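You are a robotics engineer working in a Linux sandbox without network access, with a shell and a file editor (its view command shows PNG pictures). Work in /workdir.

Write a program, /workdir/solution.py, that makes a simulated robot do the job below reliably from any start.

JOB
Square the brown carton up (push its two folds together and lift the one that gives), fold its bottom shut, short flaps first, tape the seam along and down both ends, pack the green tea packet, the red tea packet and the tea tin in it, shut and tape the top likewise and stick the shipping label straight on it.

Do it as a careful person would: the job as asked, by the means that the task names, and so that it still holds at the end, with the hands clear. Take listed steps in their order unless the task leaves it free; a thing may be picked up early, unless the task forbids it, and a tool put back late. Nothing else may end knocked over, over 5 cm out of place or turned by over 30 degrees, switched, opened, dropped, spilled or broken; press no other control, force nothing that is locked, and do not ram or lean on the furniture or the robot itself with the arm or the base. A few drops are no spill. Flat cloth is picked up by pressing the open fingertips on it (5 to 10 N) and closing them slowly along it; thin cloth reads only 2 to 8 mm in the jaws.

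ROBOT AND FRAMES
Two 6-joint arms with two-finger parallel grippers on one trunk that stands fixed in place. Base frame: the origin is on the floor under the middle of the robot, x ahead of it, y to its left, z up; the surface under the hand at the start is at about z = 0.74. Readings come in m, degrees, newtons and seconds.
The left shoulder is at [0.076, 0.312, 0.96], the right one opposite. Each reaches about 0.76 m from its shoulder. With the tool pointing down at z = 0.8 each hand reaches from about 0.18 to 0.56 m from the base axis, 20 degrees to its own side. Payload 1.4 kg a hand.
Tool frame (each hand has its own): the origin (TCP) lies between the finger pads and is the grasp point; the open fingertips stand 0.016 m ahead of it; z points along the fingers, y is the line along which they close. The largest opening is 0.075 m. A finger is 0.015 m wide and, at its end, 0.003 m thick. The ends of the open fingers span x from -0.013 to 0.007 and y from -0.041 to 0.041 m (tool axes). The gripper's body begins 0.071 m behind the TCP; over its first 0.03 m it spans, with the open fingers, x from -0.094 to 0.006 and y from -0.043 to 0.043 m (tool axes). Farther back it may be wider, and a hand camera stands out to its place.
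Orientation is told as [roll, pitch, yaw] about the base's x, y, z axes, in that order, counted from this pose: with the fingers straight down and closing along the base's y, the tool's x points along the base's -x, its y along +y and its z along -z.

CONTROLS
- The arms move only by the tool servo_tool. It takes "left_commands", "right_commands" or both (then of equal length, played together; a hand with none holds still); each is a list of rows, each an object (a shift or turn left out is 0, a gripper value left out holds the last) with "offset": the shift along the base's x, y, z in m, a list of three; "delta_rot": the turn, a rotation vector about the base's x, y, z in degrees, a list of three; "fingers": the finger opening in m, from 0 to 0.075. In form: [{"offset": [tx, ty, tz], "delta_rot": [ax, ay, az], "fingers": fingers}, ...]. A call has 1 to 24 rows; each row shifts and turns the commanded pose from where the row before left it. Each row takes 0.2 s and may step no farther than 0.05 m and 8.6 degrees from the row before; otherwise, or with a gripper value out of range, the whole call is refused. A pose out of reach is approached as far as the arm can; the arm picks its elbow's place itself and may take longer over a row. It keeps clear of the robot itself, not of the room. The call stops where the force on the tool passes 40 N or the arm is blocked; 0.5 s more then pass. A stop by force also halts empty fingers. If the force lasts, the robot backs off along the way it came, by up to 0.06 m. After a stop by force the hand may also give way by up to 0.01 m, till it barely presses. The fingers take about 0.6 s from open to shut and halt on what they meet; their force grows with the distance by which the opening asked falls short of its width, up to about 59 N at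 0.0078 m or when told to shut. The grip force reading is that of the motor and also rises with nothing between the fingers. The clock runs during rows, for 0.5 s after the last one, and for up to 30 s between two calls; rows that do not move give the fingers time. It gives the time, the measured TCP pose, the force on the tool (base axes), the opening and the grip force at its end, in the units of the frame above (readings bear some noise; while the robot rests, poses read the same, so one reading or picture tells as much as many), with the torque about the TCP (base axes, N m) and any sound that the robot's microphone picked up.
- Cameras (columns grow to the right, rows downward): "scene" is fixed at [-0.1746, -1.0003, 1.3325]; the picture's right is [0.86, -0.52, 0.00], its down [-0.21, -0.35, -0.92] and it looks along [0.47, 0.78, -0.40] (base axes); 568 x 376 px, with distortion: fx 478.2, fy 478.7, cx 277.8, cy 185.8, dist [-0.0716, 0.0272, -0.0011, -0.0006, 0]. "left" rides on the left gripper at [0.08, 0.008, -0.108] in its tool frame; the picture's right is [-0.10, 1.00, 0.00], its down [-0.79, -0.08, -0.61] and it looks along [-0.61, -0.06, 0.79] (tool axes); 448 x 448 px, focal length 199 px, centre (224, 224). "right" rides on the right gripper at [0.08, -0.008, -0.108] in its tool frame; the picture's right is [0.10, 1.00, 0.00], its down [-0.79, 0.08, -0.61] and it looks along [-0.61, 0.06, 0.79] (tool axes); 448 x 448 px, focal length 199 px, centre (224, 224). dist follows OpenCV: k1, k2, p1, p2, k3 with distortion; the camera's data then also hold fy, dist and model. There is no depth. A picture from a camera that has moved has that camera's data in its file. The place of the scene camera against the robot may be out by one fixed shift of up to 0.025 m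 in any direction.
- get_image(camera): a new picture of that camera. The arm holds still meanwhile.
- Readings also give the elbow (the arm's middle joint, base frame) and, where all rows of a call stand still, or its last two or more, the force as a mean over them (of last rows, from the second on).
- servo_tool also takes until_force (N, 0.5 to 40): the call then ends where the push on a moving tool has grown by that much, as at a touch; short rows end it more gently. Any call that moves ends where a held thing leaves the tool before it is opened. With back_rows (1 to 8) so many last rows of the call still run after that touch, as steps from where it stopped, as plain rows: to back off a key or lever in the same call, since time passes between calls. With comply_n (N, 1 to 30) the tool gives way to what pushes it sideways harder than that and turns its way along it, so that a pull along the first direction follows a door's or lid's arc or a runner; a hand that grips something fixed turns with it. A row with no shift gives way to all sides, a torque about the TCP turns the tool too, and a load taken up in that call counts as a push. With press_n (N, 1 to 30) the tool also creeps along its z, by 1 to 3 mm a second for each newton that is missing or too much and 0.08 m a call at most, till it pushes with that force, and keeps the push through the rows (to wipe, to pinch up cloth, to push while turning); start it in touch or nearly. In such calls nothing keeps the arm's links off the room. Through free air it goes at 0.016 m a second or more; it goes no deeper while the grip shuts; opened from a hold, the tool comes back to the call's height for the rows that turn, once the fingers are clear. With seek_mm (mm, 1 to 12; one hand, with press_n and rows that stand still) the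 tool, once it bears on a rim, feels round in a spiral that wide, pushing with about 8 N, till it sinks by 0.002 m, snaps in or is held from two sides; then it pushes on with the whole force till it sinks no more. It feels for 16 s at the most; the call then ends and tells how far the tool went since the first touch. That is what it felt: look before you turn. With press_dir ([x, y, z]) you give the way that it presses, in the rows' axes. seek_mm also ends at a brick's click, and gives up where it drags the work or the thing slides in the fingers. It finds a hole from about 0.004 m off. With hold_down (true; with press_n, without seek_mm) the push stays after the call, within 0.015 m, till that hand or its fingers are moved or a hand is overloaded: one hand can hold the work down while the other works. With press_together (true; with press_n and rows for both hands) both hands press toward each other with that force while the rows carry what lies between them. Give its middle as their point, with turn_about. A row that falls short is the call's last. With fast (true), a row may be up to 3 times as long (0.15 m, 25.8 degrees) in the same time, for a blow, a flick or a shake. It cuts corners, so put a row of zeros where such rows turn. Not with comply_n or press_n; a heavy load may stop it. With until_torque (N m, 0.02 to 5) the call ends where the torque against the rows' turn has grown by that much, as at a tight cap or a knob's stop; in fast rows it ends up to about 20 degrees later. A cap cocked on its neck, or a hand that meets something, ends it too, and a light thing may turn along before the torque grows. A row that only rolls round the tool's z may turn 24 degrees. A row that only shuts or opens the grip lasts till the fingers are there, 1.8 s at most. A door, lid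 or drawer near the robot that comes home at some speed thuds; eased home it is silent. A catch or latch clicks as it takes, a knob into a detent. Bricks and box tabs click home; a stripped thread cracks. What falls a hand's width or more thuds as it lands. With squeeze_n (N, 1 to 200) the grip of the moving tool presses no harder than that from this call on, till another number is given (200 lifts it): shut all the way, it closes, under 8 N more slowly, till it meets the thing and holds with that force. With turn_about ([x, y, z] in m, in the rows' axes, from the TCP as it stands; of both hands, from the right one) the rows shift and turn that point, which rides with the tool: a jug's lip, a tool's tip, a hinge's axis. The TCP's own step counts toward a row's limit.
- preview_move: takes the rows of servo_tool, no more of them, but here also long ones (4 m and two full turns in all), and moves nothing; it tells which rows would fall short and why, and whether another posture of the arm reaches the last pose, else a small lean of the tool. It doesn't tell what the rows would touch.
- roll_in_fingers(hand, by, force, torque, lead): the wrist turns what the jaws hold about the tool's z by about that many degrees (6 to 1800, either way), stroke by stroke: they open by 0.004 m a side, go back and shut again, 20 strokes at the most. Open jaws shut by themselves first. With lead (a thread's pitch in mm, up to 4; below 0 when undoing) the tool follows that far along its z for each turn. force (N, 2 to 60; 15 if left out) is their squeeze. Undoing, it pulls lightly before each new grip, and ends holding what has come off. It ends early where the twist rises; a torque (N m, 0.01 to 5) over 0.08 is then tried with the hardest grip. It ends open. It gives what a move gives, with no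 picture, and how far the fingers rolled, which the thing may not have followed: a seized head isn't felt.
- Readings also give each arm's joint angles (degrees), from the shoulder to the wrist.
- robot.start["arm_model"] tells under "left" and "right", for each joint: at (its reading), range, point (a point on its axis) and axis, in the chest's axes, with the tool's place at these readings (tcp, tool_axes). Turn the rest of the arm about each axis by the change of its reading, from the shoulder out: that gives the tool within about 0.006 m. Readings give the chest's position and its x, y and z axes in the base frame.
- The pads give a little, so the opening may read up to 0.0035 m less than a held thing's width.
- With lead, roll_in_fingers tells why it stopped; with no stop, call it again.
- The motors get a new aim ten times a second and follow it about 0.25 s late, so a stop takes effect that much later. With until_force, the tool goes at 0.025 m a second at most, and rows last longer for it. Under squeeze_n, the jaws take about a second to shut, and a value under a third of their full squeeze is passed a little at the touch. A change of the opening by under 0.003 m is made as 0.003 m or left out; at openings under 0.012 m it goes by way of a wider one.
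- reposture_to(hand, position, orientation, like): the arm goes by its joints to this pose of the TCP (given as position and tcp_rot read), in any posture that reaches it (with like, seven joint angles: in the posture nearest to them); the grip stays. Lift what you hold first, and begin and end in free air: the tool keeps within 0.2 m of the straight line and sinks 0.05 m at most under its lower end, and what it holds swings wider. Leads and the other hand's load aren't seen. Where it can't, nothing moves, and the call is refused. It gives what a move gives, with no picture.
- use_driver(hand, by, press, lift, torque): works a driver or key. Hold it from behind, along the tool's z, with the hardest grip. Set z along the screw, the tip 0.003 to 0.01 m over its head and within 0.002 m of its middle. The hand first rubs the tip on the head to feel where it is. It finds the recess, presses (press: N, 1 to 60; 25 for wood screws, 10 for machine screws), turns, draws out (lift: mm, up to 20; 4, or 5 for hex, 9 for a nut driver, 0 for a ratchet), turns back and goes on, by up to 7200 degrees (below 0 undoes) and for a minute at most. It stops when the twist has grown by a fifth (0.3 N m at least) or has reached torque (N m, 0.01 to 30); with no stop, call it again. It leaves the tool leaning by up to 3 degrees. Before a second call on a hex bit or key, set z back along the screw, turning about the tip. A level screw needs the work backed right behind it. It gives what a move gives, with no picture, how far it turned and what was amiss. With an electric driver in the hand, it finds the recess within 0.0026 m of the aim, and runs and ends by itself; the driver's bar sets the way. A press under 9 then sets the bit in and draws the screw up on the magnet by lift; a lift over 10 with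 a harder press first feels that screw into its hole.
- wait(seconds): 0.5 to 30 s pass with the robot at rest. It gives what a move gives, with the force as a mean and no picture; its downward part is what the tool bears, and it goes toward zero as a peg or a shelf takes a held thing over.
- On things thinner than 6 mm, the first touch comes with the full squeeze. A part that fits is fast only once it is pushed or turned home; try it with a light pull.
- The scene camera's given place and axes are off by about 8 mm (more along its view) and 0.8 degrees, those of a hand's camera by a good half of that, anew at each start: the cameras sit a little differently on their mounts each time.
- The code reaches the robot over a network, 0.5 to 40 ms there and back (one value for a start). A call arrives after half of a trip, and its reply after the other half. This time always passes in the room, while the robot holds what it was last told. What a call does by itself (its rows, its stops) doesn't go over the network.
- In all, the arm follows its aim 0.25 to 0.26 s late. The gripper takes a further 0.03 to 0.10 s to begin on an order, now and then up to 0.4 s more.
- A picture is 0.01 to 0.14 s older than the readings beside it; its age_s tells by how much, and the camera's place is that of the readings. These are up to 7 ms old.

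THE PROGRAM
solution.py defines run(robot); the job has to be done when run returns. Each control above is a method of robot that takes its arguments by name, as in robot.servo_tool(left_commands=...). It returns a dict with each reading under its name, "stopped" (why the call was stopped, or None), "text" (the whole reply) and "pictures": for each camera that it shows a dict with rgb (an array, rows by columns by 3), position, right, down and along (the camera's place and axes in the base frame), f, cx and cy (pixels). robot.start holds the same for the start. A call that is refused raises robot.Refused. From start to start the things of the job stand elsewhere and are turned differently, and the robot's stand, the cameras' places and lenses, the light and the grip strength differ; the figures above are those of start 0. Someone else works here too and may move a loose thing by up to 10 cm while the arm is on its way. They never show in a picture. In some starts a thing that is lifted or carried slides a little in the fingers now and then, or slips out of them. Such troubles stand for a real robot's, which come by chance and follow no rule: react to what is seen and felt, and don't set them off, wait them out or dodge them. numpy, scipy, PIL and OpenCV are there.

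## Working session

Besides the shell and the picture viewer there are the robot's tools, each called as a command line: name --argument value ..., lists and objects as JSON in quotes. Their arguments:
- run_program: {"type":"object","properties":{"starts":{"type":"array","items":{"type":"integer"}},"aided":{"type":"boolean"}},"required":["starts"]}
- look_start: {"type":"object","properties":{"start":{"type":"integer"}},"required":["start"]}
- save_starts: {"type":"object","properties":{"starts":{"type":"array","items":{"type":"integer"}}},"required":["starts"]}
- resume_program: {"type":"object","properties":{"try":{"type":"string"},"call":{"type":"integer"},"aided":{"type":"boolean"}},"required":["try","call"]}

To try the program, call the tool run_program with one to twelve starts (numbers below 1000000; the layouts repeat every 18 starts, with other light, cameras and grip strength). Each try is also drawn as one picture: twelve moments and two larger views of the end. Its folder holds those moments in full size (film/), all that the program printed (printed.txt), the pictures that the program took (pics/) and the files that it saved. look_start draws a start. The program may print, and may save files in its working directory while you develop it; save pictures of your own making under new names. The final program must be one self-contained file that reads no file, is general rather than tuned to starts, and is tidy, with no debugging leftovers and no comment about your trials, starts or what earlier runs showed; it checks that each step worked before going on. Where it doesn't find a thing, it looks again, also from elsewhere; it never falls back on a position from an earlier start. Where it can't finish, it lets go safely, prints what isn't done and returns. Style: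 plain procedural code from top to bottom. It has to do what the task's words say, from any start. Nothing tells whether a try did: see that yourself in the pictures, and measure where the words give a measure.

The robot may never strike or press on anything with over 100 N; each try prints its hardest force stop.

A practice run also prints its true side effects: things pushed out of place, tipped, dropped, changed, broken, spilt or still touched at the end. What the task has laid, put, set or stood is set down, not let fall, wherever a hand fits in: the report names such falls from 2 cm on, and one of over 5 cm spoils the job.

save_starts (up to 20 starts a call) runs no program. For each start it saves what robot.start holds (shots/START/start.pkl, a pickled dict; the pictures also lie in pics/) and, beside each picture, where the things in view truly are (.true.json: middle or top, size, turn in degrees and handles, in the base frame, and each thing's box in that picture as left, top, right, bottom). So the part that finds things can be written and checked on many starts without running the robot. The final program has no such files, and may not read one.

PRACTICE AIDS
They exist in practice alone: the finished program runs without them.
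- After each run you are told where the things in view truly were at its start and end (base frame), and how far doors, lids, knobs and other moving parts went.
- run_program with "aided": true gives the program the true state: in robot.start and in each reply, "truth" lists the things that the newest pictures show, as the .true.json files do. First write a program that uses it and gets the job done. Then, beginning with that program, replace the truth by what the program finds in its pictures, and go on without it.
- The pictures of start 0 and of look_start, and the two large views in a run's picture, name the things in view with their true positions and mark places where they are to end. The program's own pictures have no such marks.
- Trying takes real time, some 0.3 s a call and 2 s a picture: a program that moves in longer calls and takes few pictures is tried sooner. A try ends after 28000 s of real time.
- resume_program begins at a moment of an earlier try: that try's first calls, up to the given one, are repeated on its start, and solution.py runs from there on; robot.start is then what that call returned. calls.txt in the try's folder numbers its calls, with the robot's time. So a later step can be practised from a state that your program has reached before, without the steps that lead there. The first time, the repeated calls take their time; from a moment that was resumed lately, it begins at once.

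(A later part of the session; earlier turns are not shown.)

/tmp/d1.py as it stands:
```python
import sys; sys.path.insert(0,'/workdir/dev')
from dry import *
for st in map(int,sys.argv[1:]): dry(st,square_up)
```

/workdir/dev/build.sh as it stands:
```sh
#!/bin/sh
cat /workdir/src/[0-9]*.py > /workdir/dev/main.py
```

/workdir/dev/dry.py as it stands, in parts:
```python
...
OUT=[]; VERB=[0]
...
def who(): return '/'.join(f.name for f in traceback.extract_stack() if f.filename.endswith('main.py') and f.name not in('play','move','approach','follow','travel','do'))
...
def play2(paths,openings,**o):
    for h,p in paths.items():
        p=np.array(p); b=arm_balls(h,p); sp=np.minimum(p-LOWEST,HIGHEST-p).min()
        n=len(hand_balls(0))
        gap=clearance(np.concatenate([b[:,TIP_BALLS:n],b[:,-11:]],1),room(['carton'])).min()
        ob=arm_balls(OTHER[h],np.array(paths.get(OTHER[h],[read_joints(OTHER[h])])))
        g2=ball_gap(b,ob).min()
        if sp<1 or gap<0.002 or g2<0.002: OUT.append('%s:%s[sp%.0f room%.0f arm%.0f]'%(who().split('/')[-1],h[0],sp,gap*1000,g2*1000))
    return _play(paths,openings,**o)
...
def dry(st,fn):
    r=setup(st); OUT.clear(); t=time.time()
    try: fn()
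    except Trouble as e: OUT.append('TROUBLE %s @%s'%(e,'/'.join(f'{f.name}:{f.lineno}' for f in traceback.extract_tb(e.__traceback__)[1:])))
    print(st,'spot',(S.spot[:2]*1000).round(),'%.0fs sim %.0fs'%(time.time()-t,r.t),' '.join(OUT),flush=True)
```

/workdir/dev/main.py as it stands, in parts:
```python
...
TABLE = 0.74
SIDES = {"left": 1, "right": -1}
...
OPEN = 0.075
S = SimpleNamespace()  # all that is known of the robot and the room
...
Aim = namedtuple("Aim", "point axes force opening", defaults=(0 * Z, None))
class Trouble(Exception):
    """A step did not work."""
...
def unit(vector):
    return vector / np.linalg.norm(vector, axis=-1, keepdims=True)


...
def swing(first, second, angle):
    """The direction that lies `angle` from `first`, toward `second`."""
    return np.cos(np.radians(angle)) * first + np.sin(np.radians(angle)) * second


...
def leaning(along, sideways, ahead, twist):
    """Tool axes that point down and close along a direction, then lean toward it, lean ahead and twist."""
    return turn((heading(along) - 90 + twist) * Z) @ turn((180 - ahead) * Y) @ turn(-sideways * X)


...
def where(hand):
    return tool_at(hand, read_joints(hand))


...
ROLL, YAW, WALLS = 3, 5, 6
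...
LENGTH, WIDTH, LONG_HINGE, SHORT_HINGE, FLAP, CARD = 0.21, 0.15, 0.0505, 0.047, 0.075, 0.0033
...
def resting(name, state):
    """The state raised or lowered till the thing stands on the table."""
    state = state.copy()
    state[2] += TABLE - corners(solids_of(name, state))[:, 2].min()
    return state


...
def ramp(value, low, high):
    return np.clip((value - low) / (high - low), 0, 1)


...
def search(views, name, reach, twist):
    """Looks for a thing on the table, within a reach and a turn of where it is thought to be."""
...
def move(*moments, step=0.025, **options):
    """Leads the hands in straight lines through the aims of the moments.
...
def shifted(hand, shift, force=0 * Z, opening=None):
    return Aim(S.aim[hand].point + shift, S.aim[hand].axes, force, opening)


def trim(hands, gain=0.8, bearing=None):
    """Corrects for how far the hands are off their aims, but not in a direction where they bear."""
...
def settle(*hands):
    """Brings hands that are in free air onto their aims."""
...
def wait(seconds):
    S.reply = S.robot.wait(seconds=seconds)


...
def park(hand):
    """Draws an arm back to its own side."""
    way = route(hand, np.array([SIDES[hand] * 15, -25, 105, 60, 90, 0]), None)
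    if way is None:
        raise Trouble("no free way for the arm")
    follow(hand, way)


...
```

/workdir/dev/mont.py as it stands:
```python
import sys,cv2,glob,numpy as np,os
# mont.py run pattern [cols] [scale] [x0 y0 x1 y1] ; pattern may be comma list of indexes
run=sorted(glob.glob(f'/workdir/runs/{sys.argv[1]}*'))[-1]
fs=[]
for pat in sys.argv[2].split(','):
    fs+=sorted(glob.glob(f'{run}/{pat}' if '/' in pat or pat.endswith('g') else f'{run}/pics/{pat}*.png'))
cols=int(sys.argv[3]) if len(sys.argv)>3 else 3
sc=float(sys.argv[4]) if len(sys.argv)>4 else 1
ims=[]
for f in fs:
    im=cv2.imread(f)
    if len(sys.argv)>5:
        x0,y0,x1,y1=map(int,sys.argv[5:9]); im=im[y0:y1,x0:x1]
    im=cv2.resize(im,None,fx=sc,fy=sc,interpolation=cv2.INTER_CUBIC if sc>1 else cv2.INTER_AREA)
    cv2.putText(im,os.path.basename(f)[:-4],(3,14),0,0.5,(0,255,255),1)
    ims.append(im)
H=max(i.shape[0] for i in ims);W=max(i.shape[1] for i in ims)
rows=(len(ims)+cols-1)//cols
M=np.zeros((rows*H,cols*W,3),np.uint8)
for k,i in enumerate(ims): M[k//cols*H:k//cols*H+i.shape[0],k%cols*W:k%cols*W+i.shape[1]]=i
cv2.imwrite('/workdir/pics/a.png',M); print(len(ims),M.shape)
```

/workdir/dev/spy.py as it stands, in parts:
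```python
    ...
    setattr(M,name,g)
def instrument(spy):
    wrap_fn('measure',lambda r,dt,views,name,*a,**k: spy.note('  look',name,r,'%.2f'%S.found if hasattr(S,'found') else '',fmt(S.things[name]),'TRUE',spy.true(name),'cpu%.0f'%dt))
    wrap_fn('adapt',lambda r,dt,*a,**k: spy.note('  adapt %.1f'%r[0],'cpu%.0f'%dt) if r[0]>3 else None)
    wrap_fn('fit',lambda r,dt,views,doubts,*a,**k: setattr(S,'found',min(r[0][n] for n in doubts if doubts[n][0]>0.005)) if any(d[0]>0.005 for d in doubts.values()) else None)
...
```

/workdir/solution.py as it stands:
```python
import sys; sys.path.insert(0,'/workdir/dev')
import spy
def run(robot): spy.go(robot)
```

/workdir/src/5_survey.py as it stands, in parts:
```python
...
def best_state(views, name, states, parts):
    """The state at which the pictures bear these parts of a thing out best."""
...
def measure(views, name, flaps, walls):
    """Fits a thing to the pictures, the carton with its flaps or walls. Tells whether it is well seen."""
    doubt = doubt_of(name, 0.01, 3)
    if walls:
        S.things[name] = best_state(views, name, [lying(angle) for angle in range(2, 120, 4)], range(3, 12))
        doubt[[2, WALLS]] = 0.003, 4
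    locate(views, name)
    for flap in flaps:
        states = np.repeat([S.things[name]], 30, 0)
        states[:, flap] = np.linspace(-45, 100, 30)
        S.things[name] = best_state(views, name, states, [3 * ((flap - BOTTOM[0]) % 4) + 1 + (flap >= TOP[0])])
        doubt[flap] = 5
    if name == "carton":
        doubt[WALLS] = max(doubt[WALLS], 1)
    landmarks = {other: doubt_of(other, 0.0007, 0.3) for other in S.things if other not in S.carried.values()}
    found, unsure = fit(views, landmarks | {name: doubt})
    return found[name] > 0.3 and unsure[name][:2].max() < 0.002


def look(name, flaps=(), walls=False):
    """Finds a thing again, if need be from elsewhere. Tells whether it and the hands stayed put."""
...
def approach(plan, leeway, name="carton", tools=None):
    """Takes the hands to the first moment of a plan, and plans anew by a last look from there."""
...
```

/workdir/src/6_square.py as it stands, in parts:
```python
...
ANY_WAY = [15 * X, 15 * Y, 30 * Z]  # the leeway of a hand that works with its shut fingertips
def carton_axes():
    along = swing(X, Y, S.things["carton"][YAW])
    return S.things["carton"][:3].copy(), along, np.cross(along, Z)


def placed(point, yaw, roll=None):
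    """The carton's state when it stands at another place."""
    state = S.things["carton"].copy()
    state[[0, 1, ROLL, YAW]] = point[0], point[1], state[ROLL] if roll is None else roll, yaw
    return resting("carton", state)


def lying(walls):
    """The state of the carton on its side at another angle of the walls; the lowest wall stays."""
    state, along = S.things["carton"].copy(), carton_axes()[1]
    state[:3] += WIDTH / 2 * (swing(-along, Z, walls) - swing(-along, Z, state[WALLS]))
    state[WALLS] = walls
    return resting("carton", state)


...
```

```bash
cd /workdir; sed 's/\[[-0-9nan ]*|[-0-9nan ]*\]//g' runs/048_start16/log.txt | grep -v " pic " | awk '/step 1/{f=1} f' | cut -c1-170 | head -48
```

```text
[44 93s] ## === step 1 square the carton up
[45 94s] square_up/look/wait (399 -201 746) r90 p-0 y93.4 w2.0 
[48 94s] ##   look carton True 0.50 (387 -204 747) r90 p0 y93.5 w2.0  TRUE (399 -201 746) r90 p0 y93.5 w2.0  cpu1
[49 99s] p/drag_flat/approach/travel/follow r e=[ 2 -1  1]/1 F=[-1  0  2] g75 (399 -201 746) r90 p-0 y93.5 w2.0 
[50 100s] re_up/drag_flat/approach/look/wait (399 -201 746) r90 p-0 y93.5 w2.0 
[53 100s] ##   look carton True 0.44 (386 -203 747) r90 p0 y93.5 w2.1  TRUE (399 -201 746) r90 p-0 y93.5 w2.0  cpu1
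[54 102s] square_up/drag_flat/move r e=[-2 -1  2]/1 F=[ 0 -1  1] g75 (399 -201 746) r90 p-0 y93.5 w2.0 
[55 102s] square_up/drag_flat/settle/move r e=[3 0 0]/1 F=[ 0 -1  1] g75 (399 -201 746) r90 p-0 y93.5 w2.0 
[56 103s] square_up/drag_flat/settle/move r e=[ 1  0 -2]/0 F=[0 0 0] g75 (399 -201 746) r90 p-0 y93.5 w2.0 
[57 104s] square_up/drag_flat/settle/move r e=[ 0  0 -2]/0 F=[ 4  1 -2] g75 (399 -201 746) r90 p-0 y93.5 w2.0 
[58 106s] square_up/drag_flat/move r e=[-26 -10   2]/6 F=[-8 -5 14] g75 (402 -198 746) r90 p-0 y93.1 w2.0 
[59 107s] square_up/drag_flat/move r e=[2 1 0]/1 F=[ 1  0 -2] g75 (410 -194 746) r90 p-0 y92.4 w2.0 
[60 108s] square_up/look/wait (410 -194 746) r90 p-0 y92.4 w2.0 
[63 108s] ##   look carton True 0.45 (397 -196 746) r90 p0 y92.2 w2.2  TRUE (410 -194 746) r90 p-0 y92.4 w2.0  cpu1
[64 113s] _up/open_up/approach/travel/follow l e=[-1  0  2]/0 F=[-1  0  3] g0 (410 -194 746) r90 p-0 y92.4 w2.0 
[65 115s] _up/open_up/approach/travel/follow r e=[-2  1  1]/0 F=[0 0 2] g0 (410 -194 746) r90 p-0 y92.4 w2.0 
[66 116s] uare_up/open_up/approach/look/wait (410 -194 746) r90 p-0 y92.4 w2.0 
[69 116s] ##   look carton True 0.46 (397 -196 746) r90 p0 y92.4 w2.4  TRUE (410 -194 746) r90 p-0 y92.4 w2.0  cpu1
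[70 118s] square_up/open_up/move l e=[-2 -2  1]/0 F=[-2  2  2] g0 r e=[1 0 0]/0 F=[0 0 2] g0 (410 -194 746) r90 p-0 y92.4 w2.0 
[71 119s] square_up/open_up/settle/move l e=[ 0 -1  1]/0 F=[-3  2  1] g0 r e=[1 0 0]/0 F=[0 0 2] g0 (410 -194 746) r90 p-0 y92.4 w2.0 
[72 120s] square_up/open_up/move l e=[-5  7 -2]/2 F=[-4  9 26] g0 r e=[0 1 0]/0 F=[-1  0  3] g0 (410 -194 746) r90 p-0 y92.4 w2.0 
[73 121s] square_up/open_up/move l e=[-6  6 -1]/2 F=[-2 11 24] g0 r e=[ 1  8 -2]/2 F=[ 0 -3 -2] g0 (409 -181 746) r90 p-0 y91.9 w2.0 
[74 122s] square_up/open_up/move l e=[-6  4  0]/2 F=[-5 16 22] g0 r e=[-1  3  0]/1 F=[  4 -12  -2] g0 (409 -180 748) r90 p0 y91.7 w2.0 
[75 123s] square_up/open_up/move l e=[-6  4  0]/2 F=[-4 19 22] g0 r e=[1 2 0]/0 F=[  0 -16  -1] g0 (410 -180 749) r90 p1 y92.1 w2.0 
[76 124s] square_up/open_up/move l e=[-5  3  1]/2 F=[-5 21 18] g0 r e=[2 3 0]/1 F=[  3 -20   0] g0 (411 -179 750) r90 p-0 y92.3 w5.0 
[77 125s] square_up/open_up/move l e=[-5  2  2]/2 F=[-3 23 16] g0 r e=[4 3 0]/1 F=[  3 -30   0] g0 (412 -179 751) r90 p0 y92.6 w6.0 
[78 130s] square_up/open_up/move l e=[-6  7 -1]/2 F=[-4 12 20] g0 r e=[  5 -18  -7]/6 F=[  4 -12   1] g0 (412 -104 830) r91 p5 y93.6 w87.3 
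[79 134s] square_up/open_up/move l e=[-6  7 -2]/2 F=[-4  8 21] g0 r e=[-4 -2  0]/2 F=[ 0 -2  1] g0 (408 -162 793) r90 p-0 y91.7 w41.5 
[80 135s] square_up/open_up/move r e=[-2  0 -2]/2 F=[ 0 -1 -2] g0 (409 -170 782) r90 p-0 y91.7 w31.2 
[81 136s] square_up/look/wait (409 -170 782) r90 p-0 y91.7 w31.2 
[84 136s] ##   look carton True 0.45 (397 -170 783) r90 p0 y92.2 w30.3  TRUE (409 -170 782) r90 p-0 y91.7 w31.2  cpu1
[85 140s] square_up/crease/move l e=[ 4 -1  4]/1 F=[-3  4  3] g0 (417 -200 779) r90 p0 y93.5 w27.8 
[86 141s] square_up/crease/move l e=[4 0 5]/1 F=[-3  6 16] g0 (417 -202 776) r90 p0 y93.6 w25.8 
[87 142s] square_up/crease/look/wait (417 -202 776) r90 p0 y93.6 w25.4 
[90 142s] ##   look carton True 0.45 (404 -203 775) r90 p0 y93.9 w25.6  TRUE (417 -202 776) r90 p0 y93.6 w25.4  cpu1
[91 145s] square_up/crease/travel/follow r e=[ 2 -2  0]/0 F=[-3  3  0] g60 (417 -202 776) r90 p0 y93.5 w25.2 
[92 146s] square_up/crease/settle/move r e=[1 0 0]/0 F=[ 2 -1  0] g60 (417 -202 776) r90 p0 y93.5 w25.2 
[93 150s] ##   STOP stopped in row 18 (right hand): the force on the tool passed its limit at 43 N (the readings are from after th
[93 150s] square_up/crease/move r e=[ 43 -66   6]/17 F=[ 0 -6  8] g60 (440 -161 807) r90 p-0 y103.7 w57.8 
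[93 150s] ## PRINT Could not square the carton up: the arm was stopped: stopped in row 18 (right hand): the force on the tool passed its limit at 43 N (the readings are f
[94 151s] back_off l e=[-13  19  40]/1 F=[ 3 -2 -2] g0 (429 -166 782) r90 p0 y103.2 w30.5 
[95 153s] back_off r e=[-16  -9  45]/1 F=[ 0  2 -3] g60 (430 -166 782) r90 p0 y103.3 w30.4 
[96 154s] square_up/look/wait (430 -166 782) r90 p0 y103.3 w30.4 
[99 154s] ##   look carton False 0.17 (412 -169 789) r90 p0 y98.1 w37.3  TRUE (430 -166 782) r90 p0 y103.3 w30.4  cpu1
[100 157s] quare_up/look/glance/travel/follow r e=[0 2 1]/1 F=[ 0  0 -2] g60 (429 -166 782) r90 p0 y103.2 w30.4 
[101 158s] square_up/look/glance/wait (429 -166 782) r90 p0 y103.2 w30.4 
[102 158s] ##   look carton False 0.18 (412 -170 789) r90 p0 y99.7 w37.8  TRUE (429 -166 782) r90 p0 y103.2 w30.4  cpu1
[103 163s] quare_up/look/glance/travel/follow l e=[-3  2  2]/1 F=[ 4 -1  1] g0 (429 -166 782) r90 p0 y103.2 w30.4 
```

```bash
cd /workdir; for s in 0 9; do sed 's/\[[-0-9nan ]*|[-0-9nan ]*\]//g; s/square_up\///' runs/048_start$s/log.txt | grep -E "crease" | grep -v look | cut -c1-150 | tail -14; echo; done; python dev/mont.py 048_start0 'film/*.png' 4 0.5 >/dev/null; ls runs/048_start0/film
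```

```text
[93 147s] crease/travel/follow r e=[-2 -1 -2]/1 F=[-4  2  0] g60 (439 -189 793) r90 p-0 y89.9 w41.6 
[94 148s] crease/settle/move r e=[ 2 -1  0]/1 F=[-4  2  0] g60 (439 -189 793) r90 p-0 y89.9 w41.6 
[95 148s] crease/settle/move r e=[0 0 0]/1 F=[0 0 0] g60 (439 -189 793) r90 p-0 y89.9 w41.6 
[96 153s] crease/move r e=[ 4 -3  0]/2 F=[-1 -6 12] g61 (447 -133 818) r90 p0 y94.1 w94.3 
[97 154s] crease/move l e=[ 1  1 -3]/1 F=[ 3 -2 -3] g0 (446 -131 818) r90 p-0 y94.1 w95.9 
[98 156s] crease/move l e=[ -1   0 -85]/2 F=[ 0  0 -1] g0 (445 -123 818) r90 p0 y94.1 w93.6 
[99 157s] crease/move l e=[ 4 -2  2]/2 F=[ 0 -1 -1] g0 (448 -108 814) r90 p0 y91.9 w70.5 
[100 158s] crease/move l e=[ 3 -1 -2]/1 F=[ 3 -1  0] g0 (448 -108 814) r90 p0 y91.9 w70.4 
[101 161s] crease/move r e=[ 9 30 15]/9 F=[-1  1  5] g60 (451 -37 805) r90 p0 y88.6 w124.4 
[102 192s] crease/wait (452 -53 801) r90 p0 y88.6 w129.3 
[103 222s] crease/wait (452 -54 801) r90 p-0 y88.6 w129.9 
[104 226s] crease/move r e=[ 1 19 14]/7 F=[1 1 9] g60 (450 -104 818) r90 p0 y88.8 w95.2 
[105 227s] crease/move r e=[11 11 12]/5 F=[ 2  0 -2] g60 (449 -117 818) r90 p-0 y88.8 w85.0 
[106 238s] crease/wait (449 -118 818) r90 p-0 y88.8 w84.9 

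[133 196s] e_up/crease/approach/travel/follow l e=[-1  1  0]/1 F=[-1  0  2] g0 (434 -272 785) r90 p0 y88.3 w33.1 
[138 201s] crease/move l e=[-2  0  1]/1 F=[-5  5  1] g0 (434 -300 785) r90 p0 y89.3 w33.3 
[139 202s] crease/move l e=[-3  2  2]/1 F=[ 0  4 12] g0 (434 -300 785) r90 p0 y89.3 w33.3 
[144 207s] crease/travel/follow r e=[-1  0  0]/1 F=[-3  5  0] g59 (434 -300 785) r90 p0 y89.3 w33.3 
[145 212s] crease/move r e=[ 10 -17   0]/6 F=[  0 -16  19] g69 (448 -250 818) r91 p-0 y95.0 w80.3 
[146 213s] crease/move l e=[-1  6 -7]/3 F=[ 4  0 -4] g0 (446 -241 817) r90 p-0 y94.0 w76.0 
[147 215s] crease/move l e=[-2 -1 -2]/1 F=[-1  0 -2] g0 (439 -213 808) r90 p-0 y89.9 w59.1 
[148 216s] crease/move l e=[-3  0 -2]/1 F=[ 5 -2  0] g0 (439 -213 808) r90 p-0 y89.9 w59.1 
[149 219s] crease/move r e=[ 3 45 13]/12 F=[-1  6 15] g61 (447 -123 808) r90 p-1 y84.6 w124.0 
[150 250s] crease/wait (442 -168 796) r90 p0 y84.6 w135.0 
[151 280s] crease/wait (442 -169 796) r90 p0 y84.7 w135.0 
[152 284s] crease/move r e=[-4  7  3]/2 F=[-3  2  3] g60 (446 -246 811) r90 p0 y85.9 w115.6 
[153 285s] crease/move r e=[1 3 0]/1 F=[ 0  0 -1] g60 (444 -274 818) r90 p0 y86.1 w93.2 
[154 295s] crease/wait (444 -275 819) r90 p-0 y86.1 w92.4 

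00_0s.png
01_17s.png
02_37s.png
03_59s.png
04_78s.png
05_95s.png
06_106s.png
07_117s.png
08_138s.png
09_161s.png
10_237s.png
11_241s.png
```

```bash
cd /workdir; python - <<'EOF'
p='src/6_square.py'; s=open(p).read()
a=s.index('def lying(');
new='''def lying(walls, slide=0):
    """The state of the carton on its side at another angle of the walls, its lowest wall slid along."""
    state, along = S.things["carton"].copy(), carton_axes()[1]
    state[:3] += WIDTH / 2 * (swing(-along, Z, walls) - swing(-along, Z, state[WALLS])) + slide * along
    state[WALLS] = walls
    return resting("carton", state)


def drag_flat(goal):
    """Slides the flat carton with two fingertips to a place, square to the robot."""
    def plan():
        centre, along, _ = carton_axes()
        start, end = np.r_[centre[:2], TABLE + 0.011], np.r_[goal[:2], TABLE + 0.011]
        before, after = leaning(along, 0, 12, 0), leaning(Y, 0, 12, 0)
        return [dict(right=Aim(start + 0.07 * Z, before, opening=OPEN)), dict(right=Aim(start + 0.01 * Z, before)),
                dict(right=Aim(start, before, -7 * Z)),
                dict(right=Aim(end, after, 3 * unit(end - start) - 7 * Z), carton=placed(goal, 90)),
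                dict(right=Aim(end, after, -5 * Z)), dict(right=Aim(end + 0.08 * Z, after))]

    _, near, down, slide, rest, away = approach(plan, {"right": [20 * Y]})
    move(near)
    settle("right")
    move(down, slide, step=0.01)
    trim(["right"], 0.8, Z)
    move(rest)
    move(away)


def squeezing(walls, push, slide=0):
    """The left fingertips are at the carton's left fold, and its right fold lies in the open right jaws."""
    state, along = lying(walls, slide), carton_axes()[1]
    half = WIDTH / 2 * swing(-along, Z, walls) - LENGTH / 2 * along
    lean = np.interp(walls, [2, 45, 90, 135], [10, 40, 40, 15])
    drop = 0.05 * np.sin(np.radians(lean)) - CARD
    tip = state[:3] + half - drop * Z + (drop * np.tan(np.radians(min(lean, 90 - walls))) - CARD) * along
    axes, force = leaning(along, lean, 10, -8), -push * unit(half)
    foot = (state[:3] - half + 0.004 * along) * [1, 1, 0] + (TABLE + 0.004) * Z
    down = np.interp(walls, [30, 45], [10, 0])
    return dict(left=Aim(foot, leaning(along, np.interp(walls, [45, 90], [-35, -50]), 8, 15), -0.7 * (force @ along) * along - down * Z, 0),
                right=Aim(tip + 0.025 * axes[:, 1], axes, force, 0.05), carton=state)


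def open_up():
    """Pushes the two folds together, lifts the right one, and holds the walls beyond square till they keep that."""
    def push_at(walls):
        return np.interp(walls, [6, 10, 15, 22, 30, 45], [25, 20, 15, 11, 9, 7])

    def plan():
        walls, along = S.things["carton"][WALLS], carton_axes()[1]
        left, right = (squeezing(walls, 0)[hand] for hand in SIDES)
        slide = min(S.left_end - 0.15 - left.point[1], 0)
        moments = [dict(left=Aim(left.point + 0.006 * along + rise * Z, left.axes, opening=0),
                        right=right._replace(point=right.point - 0.012 * along - rise * right.axes[:, 2])) for rise in (0.07, 0.014, 0)]
        angles = [angle for angle in (10, 15, 22, 30, 45, 60, 75, 90, 100, 110) if angle > walls]
        moments += [squeezing(angle, push_at(angle), slide * ramp(angle, max(45, walls), 100)) for angle in angles]
        return moments + [dict(right=moment["right"]._replace(force=along - 12 * Z), carton=moment["carton"])
                          for moment in (squeezing(angle, 0, slide) for angle in (112, 124, 135))]

    _, near, down, *_ = approach(plan, {"left": ANY_WAY, "right": [20 * Y]})
    walls, along = S.things["carton"][WALLS], carton_axes()[1]
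    move(near)
    settle("left", "right")
    move(down, step=0.005)
    trim(["right"])
    for push in np.arange(5, push_at(walls) + 1 + 5 * (S.attempt > 0), 5):
        moment = squeezing(walls + (0.15 * push if walls < 10 else 0), push)
        move(dict(moment, left=moment["left"]._replace(point=down["left"].point)), step=0.006)
        trim(["right"], 0.7, along)
        advance = (where("right")[0] - moment["right"].point) @ along
        if advance > 0.025:
            raise Trouble("the fingers slipped over the fold")
        S.things["carton"][:3] += advance * along
    *rise, lean, on, over = plan()[3:]
    for moment in rise:
        move(moment, step=0.012)
        if moment["carton"][WALLS] > 40:
            trim(["right"], 0.7, swing(-along, Z, moment["carton"][WALLS]))
            trim(["left"], 0.7)
    move(lean)
    move(dict(left=shifted("left", 0.01 * along + 0.003 * Z)))
    move(dict(left=shifted("left", 0.09 * along + 0.12 * Z)))
    for moment in (on, over, over):
        move(moment, step=0.012)
        trim(["right"], 0.7, swing(-along, Z, moment["carton"][WALLS]))
    wait(25)
    wait(25)
    S.bias["right"] *= 0.5
    move(*[dict(right=squeezing(angle, 0)["right"]._replace(force=-3 * Z), carton=lying(angle)) for angle in (125, 115, 105, 92)], step=0.008)
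    move(dict(right=shifted("right", 0.1 * Z - 0.04 * along), carton=lying(90)))
    wait(10)


def square_up():
    look("carton", walls=True)
    goal = np.array([S.spot[0], S.right_end + 0.023 + (LENGTH + WIDTH) / 2, 0])
    for _ in range(3):
        miss = np.abs(S.things["carton"][[0, 1, YAW]] - [*goal[:2], 90])
        if S.things["carton"][WALLS] > 12 or np.all(miss < [0.025, 0.008, 4]):
            break
        drag_flat(goal)
        look("carton")
    if S.things["carton"][WALLS] < 86:
        open_up()
        look("carton", walls=True)
    if abs(S.things["carton"][WALLS] - 90) > 4 + 2 * S.attempt:
        raise Trouble("the carton is not square")


'''
s=s[:a]+new
open(p,'w').write(s)

p='src/5_survey.py'; s=open(p).read()
s=s.replace('''        S.things[name] = best_state(views, name, [lying(angle) for angle in range(2, 120, 4)], range(3, 12))
''','''        tried = []
        for S.things[name] in [lying(angle) for angle in range(2, 125, 8)]:
            tried.append((search(views, name, np.array([0.03, 0.09]), 12), S.things[name]))
        S.things[name] = max(tried, key=lambda pair: pair[0])[1]
''')
open(p,'w').write(s)

p='dev/spy.py'; s=open(p).read()
s=s.replace('''def instrument(spy):
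''','''def slim(v): return SimpleNamespace(**{k:x for k,x in vars(v).items() if k not in('shade','maps','free','lens')},lens={k:x for k,x in v.lens.items() if k!='rgb'})
def instrument(spy):
    f=M.measure
    def keep(views,*a,**k):
        pickle.dump(dict(S={a:b for a,b in vars(S).items() if a not in('robot','reply')},views=[slim(v) for v in views],a=a,k=k,truth=spy.truth),open(f'look_{spy.n}.pkl','wb'))
        return f(views,*a,**k)
    M.measure=keep
''')
open(p,'w').write(s)
EOF
sh dev/build.sh; (python /tmp/d1.py 0 1 2 3 4 5 6 7 > /tmp/o1 2>&1 &  python /tmp/d1.py 8 9 10 11 12 13 14 15 > /tmp/o2 2>&1; wait); cat /tmp/o1 /tmp/o2 | cut -c1-330; ls runs/048_start0/*.pkl; grep -n "^4[2-5] " runs/048_start{0,4,5,7,9,16}/calls.txt | grep " 94\| 93" | cut -c1-70; df -h /workdir | tail -1
```

```text
0 spot [ 420. -160.] 3s sim 106s open_up:c15 open_up:l[sp64 room2 arm323] open_up:l[sp64 room2 arm312] open_up:l[sp64 room2 arm311] open_up:l[sp64 room2 arm310] open_up:l[sp64 room2 arm308] open_up:l[sp64 room2 arm307] open_up:l[sp65 room1 arm306] open_up:l[sp65 room1 arm304] open_up:l[sp65 room1 arm300] open_up:l[sp65 room1 arm
1 spot [ 420. -232.] 3s sim 95s TROUBLE the right hand cannot reach @square_up:1204/open_up:1190/move:716
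2 spot [ 420. -160.] 3s sim 107s open_up:c14
3 spot [ 420. -221.] 3s sim 94s TROUBLE the right hand cannot reach @square_up:1204/open_up:1190/move:716
4 spot [ 480. -332.] 3s sim 98s open_up:c31 open_up:l[sp29 room2 arm238] TROUBLE the right hand cannot reach @square_up:1204/open_up:1190/move:716
5 spot [ 420. -160.] 3s sim 108s open_up:c47 open_up:l[sp61 room1 arm323] open_up:l[sp62 room1 arm312] open_up:l[sp62 room1 arm311] open_up:l[sp62 room1 arm310] open_up:l[sp62 room1 arm308] open_up:l[sp62 room1 arm307] open_up:l[sp62 room1 arm306] open_up:l[sp62 room1 arm304] open_up:l[sp62 room1 arm299] open_up:l[sp62 room1 arm
6 spot [ 420. -281.] 3s sim 95s TROUBLE the right hand cannot reach @square_up:1204/open_up:1190/move:716
7 spot [ 370. -176.] 1s sim 107s 
8 spot [ 420. -160.] 3s sim 106s open_up:c7 open_up:l[sp70 room2 arm306] open_up:l[sp70 room2 arm304] open_up:l[sp70 room2 arm300] open_up:l[sp70 room2 arm292] open_up:l[sp70 room2 arm269]
9 spot [ 425. -264.] 3s sim 97s open_up:c7 TROUBLE the right hand cannot reach @square_up:1204/open_up:1190/move:716
10 spot [ 412. -201.] 3s sim 107s 
11 spot [ 424. -183.] 3s sim 96s open_up:c18 open_up:l[sp69 room1 arm323] open_up:l[sp69 room1 arm312] open_up:l[sp69 room1 arm311] open_up:l[sp69 room1 arm310] open_up:l[sp69 room1 arm309] open_up:l[sp69 room1 arm308] open_up:l[sp69 room1 arm306] open_up:l[sp69 room2 arm304] open_up:l[sp69 room2 arm300] open_up:l[sp69 room2 arm
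12 spot [ 420. -230.] 1s sim 94s TROUBLE the right hand cannot reach @square_up:1204/open_up:1190/move:716
13 spot [ 382. -226.] 0s sim 94s TROUBLE the right hand cannot reach @square_up:1204/open_up:1190/move:716
14 spot [ 439. -196.] 3s sim 107s open_up:c41 open_up:l[sp58 room-0 arm322] open_up:l[sp58 room-0 arm310] open_up:l[sp58 room-0 arm310] open_up:l[sp58 room-0 arm309] open_up:l[sp58 room-0 arm307] open_up:l[sp58 room-0 arm305] open_up:l[sp58 room-1 arm305] open_up:l[sp59 room-1 arm303] open_up:l[sp59 room-1 arm298] open_up:l[sp59
15 spot [ 420. -178.] 3s sim 106s 
runs/048_start0/state_240.8_111_2.pkl
runs/048_start0/state_93.6_44_1.pkl
runs/048_start0/calls.txt:44:44 93.6 s wait
runs/048_start0/calls.txt:45:45 94.7 s wait
runs/048_start4/calls.txt:45:45 93.1 s wait
runs/048_start5/calls.txt:44:44 93.7 s wait
runs/048_start5/calls.txt:45:45 94.7 s wait
runs/048_start7/calls.txt:44:44 93.2 s wait
runs/048_start7/calls.txt:45:45 94.2 s wait
runs/048_start16/calls.txt:44:44 93.2 s wait
runs/048_start16/calls.txt:45:45 94.2 s wait
/dev/vda        252G  3.5G   78G   5% /
```

```bash
cd /workdir; sed -n 1190p dev/main.py; python - <<'EOF'
p='src/6_square.py'; s=open(p).read()
s=s.replace("[45, 90], [-35, -50]","[45, 90], [-24, -50]")
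s=s.replace('''    move(dict(right=shifted("right", 0.1 * Z - 0.04 * along), carton=lying(90)))
    wait(10)
''','''    move(dict(right=shifted("right", 0.025 * Z - 0.015 * along), carton=lying(90)))
    park("right")
    wait(8)
''')
open(p,'w').write(s)
p='dev/dry.py'; s=open(p).read()
s=s.replace("if sp<1 or gap<0.002 or g2<0.002: OUT.append(","if (sp<1 or gap<0.001 or g2<0.001) and not (OUT and OUT[-1].startswith('%s:%s['%(who().split('/')[-1],h[0]))): OUT.append(")
open(p,'w').write(s)
EOF
cat > dev/all.sh <<'EOF'
#!/bin/sh
sh /workdir/dev/build.sh; (python $1 0 1 2 3 4 5 6 7 > /tmp/o1 2>&1 &  python $1 8 9 10 11 12 13 14 15 > /tmp/o2 2>&1; wait); cat /tmp/o1 /tmp/o2 | cut -c1-${2:-260}
EOF
sh dev/all.sh /tmp/d1.py
```

```text
    move(dict(right=shifted("right", 0.1 * Z - 0.04 * along), carton=lying(90)))
0 spot [ 420. -160.] 0s sim 107s 
1 spot [ 420. -232.] 0s sim 107s 
2 spot [ 420. -160.] 2s sim 107s 
3 spot [ 420. -221.] 0s sim 106s 
4 spot [ 480. -332.] 3s sim 111s open_up:r[sp1 room161 arm248] park:r[sp0 room175 arm240]
5 spot [ 420. -160.] 3s sim 108s open_up:c4
6 spot [ 420. -281.] 0s sim 108s open_up:r[sp0 room125 arm265] park:r[sp-0 room138 arm263]
7 spot [ 370. -176.] 0s sim 107s 
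8 spot [ 420. -160.] 0s sim 106s 
9 spot [ 425. -264.] 2s sim 109s 
10 spot [ 412. -201.] 1s sim 107s 
11 spot [ 424. -183.] 0s sim 108s 
12 spot [ 420. -230.] 0s sim 106s 
13 spot [ 382. -226.] 0s sim 106s 
14 spot [ 439. -196.] 3s sim 108s 
15 spot [ 420. -178.] 0s sim 106s 
```

```bash
cd /workdir; grep -l "snap" runs/0[34]*/notes.txt; for r in 036 037 038 039; do echo "--- $r"; cat runs/${r}_start0/solution.py | tail -n +2 | cut -c1-230; done
```

```text
runs/034_start0/notes.txt
runs/035_start0/notes.txt
runs/037_start0/notes.txt
runs/039_start0/notes.txt
--- 036
from job import *
def run(robot):
    init(robot)
    c,a,f=standing(); psi=np.degrees(np.arctan2(a[1],a[0]))
    G.dq=np.radians([0.3,-0.2,0.6,-2.9,-1.8,0.7])
    c0=c; c=c-0.017*f
    def st(tag):
        d=rollerpos()-c0; note(tag,'s %.3f f %.3f z %.3f'%(d@a,d@f,d[2]),gunstate().split('] ',1)[1]); boxnote()
    for s,z,al,F in ((0.11,0.064,28,5),(0.122,0.062,22,3),(0.126,0.05,20,2),(0.122,0.035,20,2),(0.12,0.02,20,2),(0.118,0.005,20,2),(0.116,-0.005,20,2)):
        move(right=gun_to(c+s*a+z*Z,psi,al,-F*Z),v=0.006); st(s)
    pic('scene'); pic('right')
    for al in (30,40,50,60):
        move(right=gun_to(c+0.116*a-0.005*Z,psi,al),v=0.008,w=4); st(al)
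    pic('scene')
    move(right=gun_to(c+0.16*a+0.0*Z,psi,55),v=0.008,w=4); st('away')
    pic('scene')
--- 037
from job import *
def run(robot):
    init(robot)
    c,a,f=standing(); psi=np.degrees(np.arctan2(a[1],a[0]))
    G.dq=np.radians([0.3,-0.2,0.6,-2.9,-1.8,0.7])
    c0=c; c=c-0.017*f
    def st(tag):
        d=rollerpos()-c0; note(tag,'s %.3f f %.3f z %.3f'%(d@a,d@f,d[2]),gunstate().split('] ',1)[1]); boxnote()
    E=np.zeros(3); ea=0
    for s,z,al,F in ((0.108,0.064,26,3),(0.117,0.06,20,0),(0.118,0.045,18,0),(0.117,0.035,18,0),(0.116,0.025,18,0),(0.114,0.015,18,0),(0.112,0.005,18,0),(0.11,-0.005,18,0)):
        P=c+s*a+z*Z
        move(right=gun_to(P+E,psi,al,-F*Z),v=0.006); st(s)
        if z<0.05: E+=0.6*(P-rollerpos())
    pic('scene')
    move(left=jpath('left',look('left',c0+0.108*a+0.02*Z,unit(-a+0.6*f-0.3*Z),x=-Z+0.0*f,dist=0.3))) if 0 else None
    for al in (28,36,44,52,60):
        move(right=gun_to(P+E,psi,al),v=0.008,w=4); st(al)
    for s in (0.14,0.17,0.2,0.23):
        move(right=gun_to(c+s*a+0.02*Z,psi,55),v=0.008,w=4); st('away')
    move(right=gun_path(c+0.1*a+0.13*Z,psi,55),v=0.02)
    move(right=gun_path(c-0.1*a+0.13*Z,psi,75),v=0.02)
    R=poke('left',a,45); move(left=jpath('left',tip(c0+0.17*a+0.07*Z,R))); pic('left'); pic('scene')
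--- 038
from job import *
def run(robot):
    init(robot)
    shift2((0.42,-0.16),128,dict(left=45,right=62),phi=35)
    c,a,f=standing(); psi=np.degrees(np.arctan2(a[1],a[0]))
    fetch_gun()
    hold_flaps2(c,a,F=11)
    G.dq=np.radians([0.3,-0.2,0.6,-2.9,-1.8,0.7])
    c0=c; c=c-0.017*f
    def st(tag):
        d=rollerpos()-c0; note(tag,'s %.3f f %.3f z %.3f'%(d@a,d@f,d[2]),gunstate().split('] ',1)[1]); boxnote()
    stroke1(c,a,85)
    move(left=[rel('left',[0,0,0.02]),rel('left',0.01*a+0.04*Z,0.0)],v=0.01); boxnote('left off')
    R=aim(52,-100,-70); P=c0+0.06*a+0.056*f+0.054*Z
    t=tip(P+0.02*Z,R); move(left=jpath('left',tip(P+0.05*Z,R),t)); settle(left=t); E=G.cmd['left'][0]-t[0]
    w=push('left',P,R,-12*Z); move(left=(w[0]+E,w[1]),v=0.01); hands('holding'); pic('scene'); pic('left')
    for s,al in ((0.01,65),(0.04,55),(0.07,45),(0.095,40)):
        move(right=gun_to(c+s*a+0.064*Z,psi,al,-7*Z),v=0.008); st(s)
    pic('scene')
--- 039
from job import *
def run(robot):
    init(robot)
    c,a,f=standing(); psi=np.degrees(np.arctan2(a[1],a[0]))
    G.dq=np.radians([0.3,-0.4,1.1,-3.6,-0.6,0.9])
    c0=c; c=c-0.012*f
    def st(tag):
        d=rollerpos()-c0; note(tag,'s %.3f f %.3f z %.3f'%(d@a,d@f,d[2]),gunstate().split('] ',1)[1]); boxnote()
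    for s,z,al,F,Fa in ((0.106,0.064,37,3,0),(0.116,0.06,35,0,0),(0.118,0.048,35,0,2),(0.118,0.04,35,0,5),(0.118,0.025,35,0,5),(0.118,0.01,35,0,5),(0.118,-0.005,35,0,5)):
        P=c+s*a+z*Z
        move(right=gun_to(P,psi,al,-F*Z-Fa*a),v=0.006); st(s)
    pic('left')
    for al in (43,51,59,67):
        move(right=gun_to(P,psi,al,-4*a),v=0.008,w=4); st(al)
    for s in (0.14,0.17,0.2,0.23):
        move(right=gun_to(c+s*a+0.02*Z,psi,55),v=0.008,w=4); st('away')
    pic('left')
```

```bash
cd /workdir; cat runs/038_start0/notes.txt runs/039_start0/notes.txt | grep -v " box \[" | sed 's/T=.*//; s/roller=//' | cut -c1-150; grep " box \[" runs/038_start0/notes.txt | cut -c1-130 | tail -7;  grep " box \[" runs/039_start0/notes.txt | cut -c1-130 | tail -2
```

```text
[0] resumed (np.float64(0.00010000000000000026), '/workdir/runs/027_start0/rec.jsonl')
[16] [ 0.6418 -0.492   0.9089] al=114.0 lean=87.9 F=[ 0.2 -0.7 -6.4] 
[20] held l tip=[ 0.3865 -0.1219  0.9251] r=[  0 -46 -51] F=[-2  3 18] r tip=[ 0.4535 -0.5304  0.8961] r=[   0   20 -153] F=[ 1  0 -6]
[25] settled [ 0.3 -0.4  1.1 -3.6 -0.6  0.9] [ 0.5117 -0.2966  0.8686] al=83.9 lean=-0.7 F=[ 4.7 -2.6 -2. ] 
[26] 2 [ 0.4965 -0.2677  0.8701] al=83.8 lean=-1.9 F=[ 5.7 -3.6 -2.9] 
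[27]   HEARD rip ['heard']
[27] 5 [ 0.4955 -0.2644  0.8699] al=84.3 lean=-1.9 F=[ 2.7 -5.4 -5.3] 
[28]   HEARD rip ['heard']
[28] 0.02 [ 0.4975 -0.2608  0.8912] al=85.1 lean=-2.5 F=[ 2.8 -4.9 -7.8] 
[29]   HEARD rip ['heard']
[29] 0.04 [ 0.4985 -0.2619  0.911 ] al=85.0 lean=-2.5 F=[ 0.  -2.  -5.9] 
[30]   HEARD rip ['heard']
[30] 0.054 [ 0.4928 -0.2489  0.9294] al=82.0 lean=-3.3 F=[ 5.  -1.4  0.1] 
[32] -0.118 [ 0.5004 -0.2736  0.9326] al=92.3 lean=-1.8 F=[-4.5  1.5 -8.2] 
[33] -0.105 [ 0.4773 -0.2523  0.9284] al=85.9 lean=-0.6 F=[ 4.6 -2.1 -0.6] 
[34]   HEARD rip ['heard']
[34] -0.08 [ 0.47   -0.2341  0.9308] al=74.6 lean=-1.7 F=[ 3.8 -0.6  3.2] 
[35]   HEARD rip ['heard']
[35] -0.05 [ 0.4533 -0.2148  0.9314] al=73.6 lean=-1.7 F=[ 2.5 -1.8  4.1] 
[36]   HEARD rip ['heard']
[36] -0.02 [ 0.4354 -0.1906  0.9319] al=73.9 lean=-1.9 F=[ 2.1 -0.4  1.6] 
[42] holding l tip=[ 0.4299 -0.082   0.9199] r=[-50 -14 -23] F=[-2  3 15] r tip=[ 0.4426 -0.1801  1.1217] r=[-39 -65  75] F=[2 0 3]
[45]   HEARD rip ['heard']
[45] 0.01 s 0.015 f -0.001 z 0.067 al=66.2 lean=-3.0 F=[1.5 0.6 3.5] 
[46]   HEARD rip ['heard']
[46] 0.04 s 0.052 f -0.000 z 0.068 al=57.5 lean=-3.8 F=[-0.9  0.3  3.6] 
[47]   HEARD rip, rip ['heard']
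[47] 0.07 s 0.081 f -0.003 z 0.066 al=47.6 lean=-3.6 F=[ 1.6 -0.3  4.5] 
[48]   HEARD rip ['heard']
[48] 0.095 s 0.101 f -0.008 z 0.066 al=41.5 lean=-2.5 F=[ 0.5 -2.2  3.9] 
[0] resumed (np.float64(0.0004828427124746481), '/workdir/runs/038_start0/rec.jsonl')
[2] 0.106 s 0.108 f -0.008 z 0.066 al=37.8 lean=-1.7 F=[ 0.5 -3.1  1.1] 
[3] 0.116 s 0.123 f -0.007 z 0.059 al=37.0 lean=-2.1 F=[ 0.9 -1.3 -3.2] 
[4] 0.118 s 0.124 f -0.008 z 0.048 al=37.0 lean=-1.8 F=[-0.2  0.2 -3.4] 
[5] 0.118 s 0.122 f -0.009 z 0.041 al=36.5 lean=-1.7 F=[-2.6  2.9 -0.9] 
[6]   HEARD rip ['heard']
[6] 0.118 s 0.122 f -0.010 z 0.026 al=36.4 lean=-1.5 F=[-2.8  0.8 -1.7] 
[7]   HEARD rip ['heard']
[7] 0.118 s 0.122 f -0.009 z 0.011 al=36.6 lean=-1.9 F=[-3.   3.1 -1.2] 
[8] 0.118 s 0.122 f -0.010 z -0.003 al=36.5 lean=-1.9 F=[-1.9  2.2 -1. ] 
[10] 43 s 0.117 f -0.006 z -0.000 al=43.5 lean=-2.9 F=[-2.3  3.1 -5.6] 
[11]   HEARD snap ['heard']
[11] 51 s 0.119 f -0.002 z 0.002 al=51.4 lean=-3.1 F=[-4.3  3.4 -5.2] 
[12] 59 s 0.120 f 0.008 z 0.008 al=59.6 lean=-4.7 F=[-5.   4.  -4.4] 
[13] 67 s 0.121 f 0.017 z 0.016 al=67.8 lean=-6.4 F=[-5.1  3.4 -1.1] 
[14] away s 0.153 f 0.001 z 0.022 al=57.6 lean=-2.9 F=[ 0.4 -0.7 -4.1] 
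[15] away s 0.183 f -0.001 z 0.020 al=57.6 lean=-2.7 F=[-0.1 -4.  -6.1] 
[16] away s 0.213 f -0.001 z 0.021 al=57.8 lean=-2.7 F=[ 1.  -4.4 -6.7] 
[17] away s 0.245 f -0.001 z 0.021 al=58.0 lean=-2.6 F=[ 1.1 -3.3 -5.5] 
[20]  box [ 0.424 -0.166  0.866] yaw 39 up  bbf=90 fbf=90 lbf=90 rbf=90 th 88.4
[36]  box [ 0.424 -0.167  0.866] yaw 39 up  bbf=90 fbf=90 lbf=90 rbf=90 th 88.4
[39] left off box [ 0.423 -0.166  0.866] yaw 39 up  bbf=90 fbf=90 ftf=1 lbf=90 rbf=90 th 88.4
[45]  box [ 0.42  -0.167  0.866] yaw 39 up  bbf=90 btf=-2 fbf=90 lbf=90 rbf=90 th 88.4
[46]  box [ 0.42  -0.168  0.866] yaw 39 up  bbf=90 btf=-2 fbf=90 lbf=90 rbf=90 th 88.4
[47]  box [ 0.42  -0.168  0.866] yaw 39 up  bbf=90 btf=-2 fbf=90 lbf=90 rbf=90 th 88.4
[48]  box [ 0.42  -0.168  0.866] yaw 39 up  bbf=90 btf=-2 fbf=90 lbf=90 rbf=90 th 88.4
[16]  box [ 0.427 -0.171  0.866] yaw 42 up  bbf=90 btf=-2 fbf=90 lbf=90 rbf=90 th 88.4
[17]  box [ 0.427 -0.171  0.866] yaw 42 up  bbf=90 btf=-2 fbf=90 lbf=90 rbf=90 th 88.4
```

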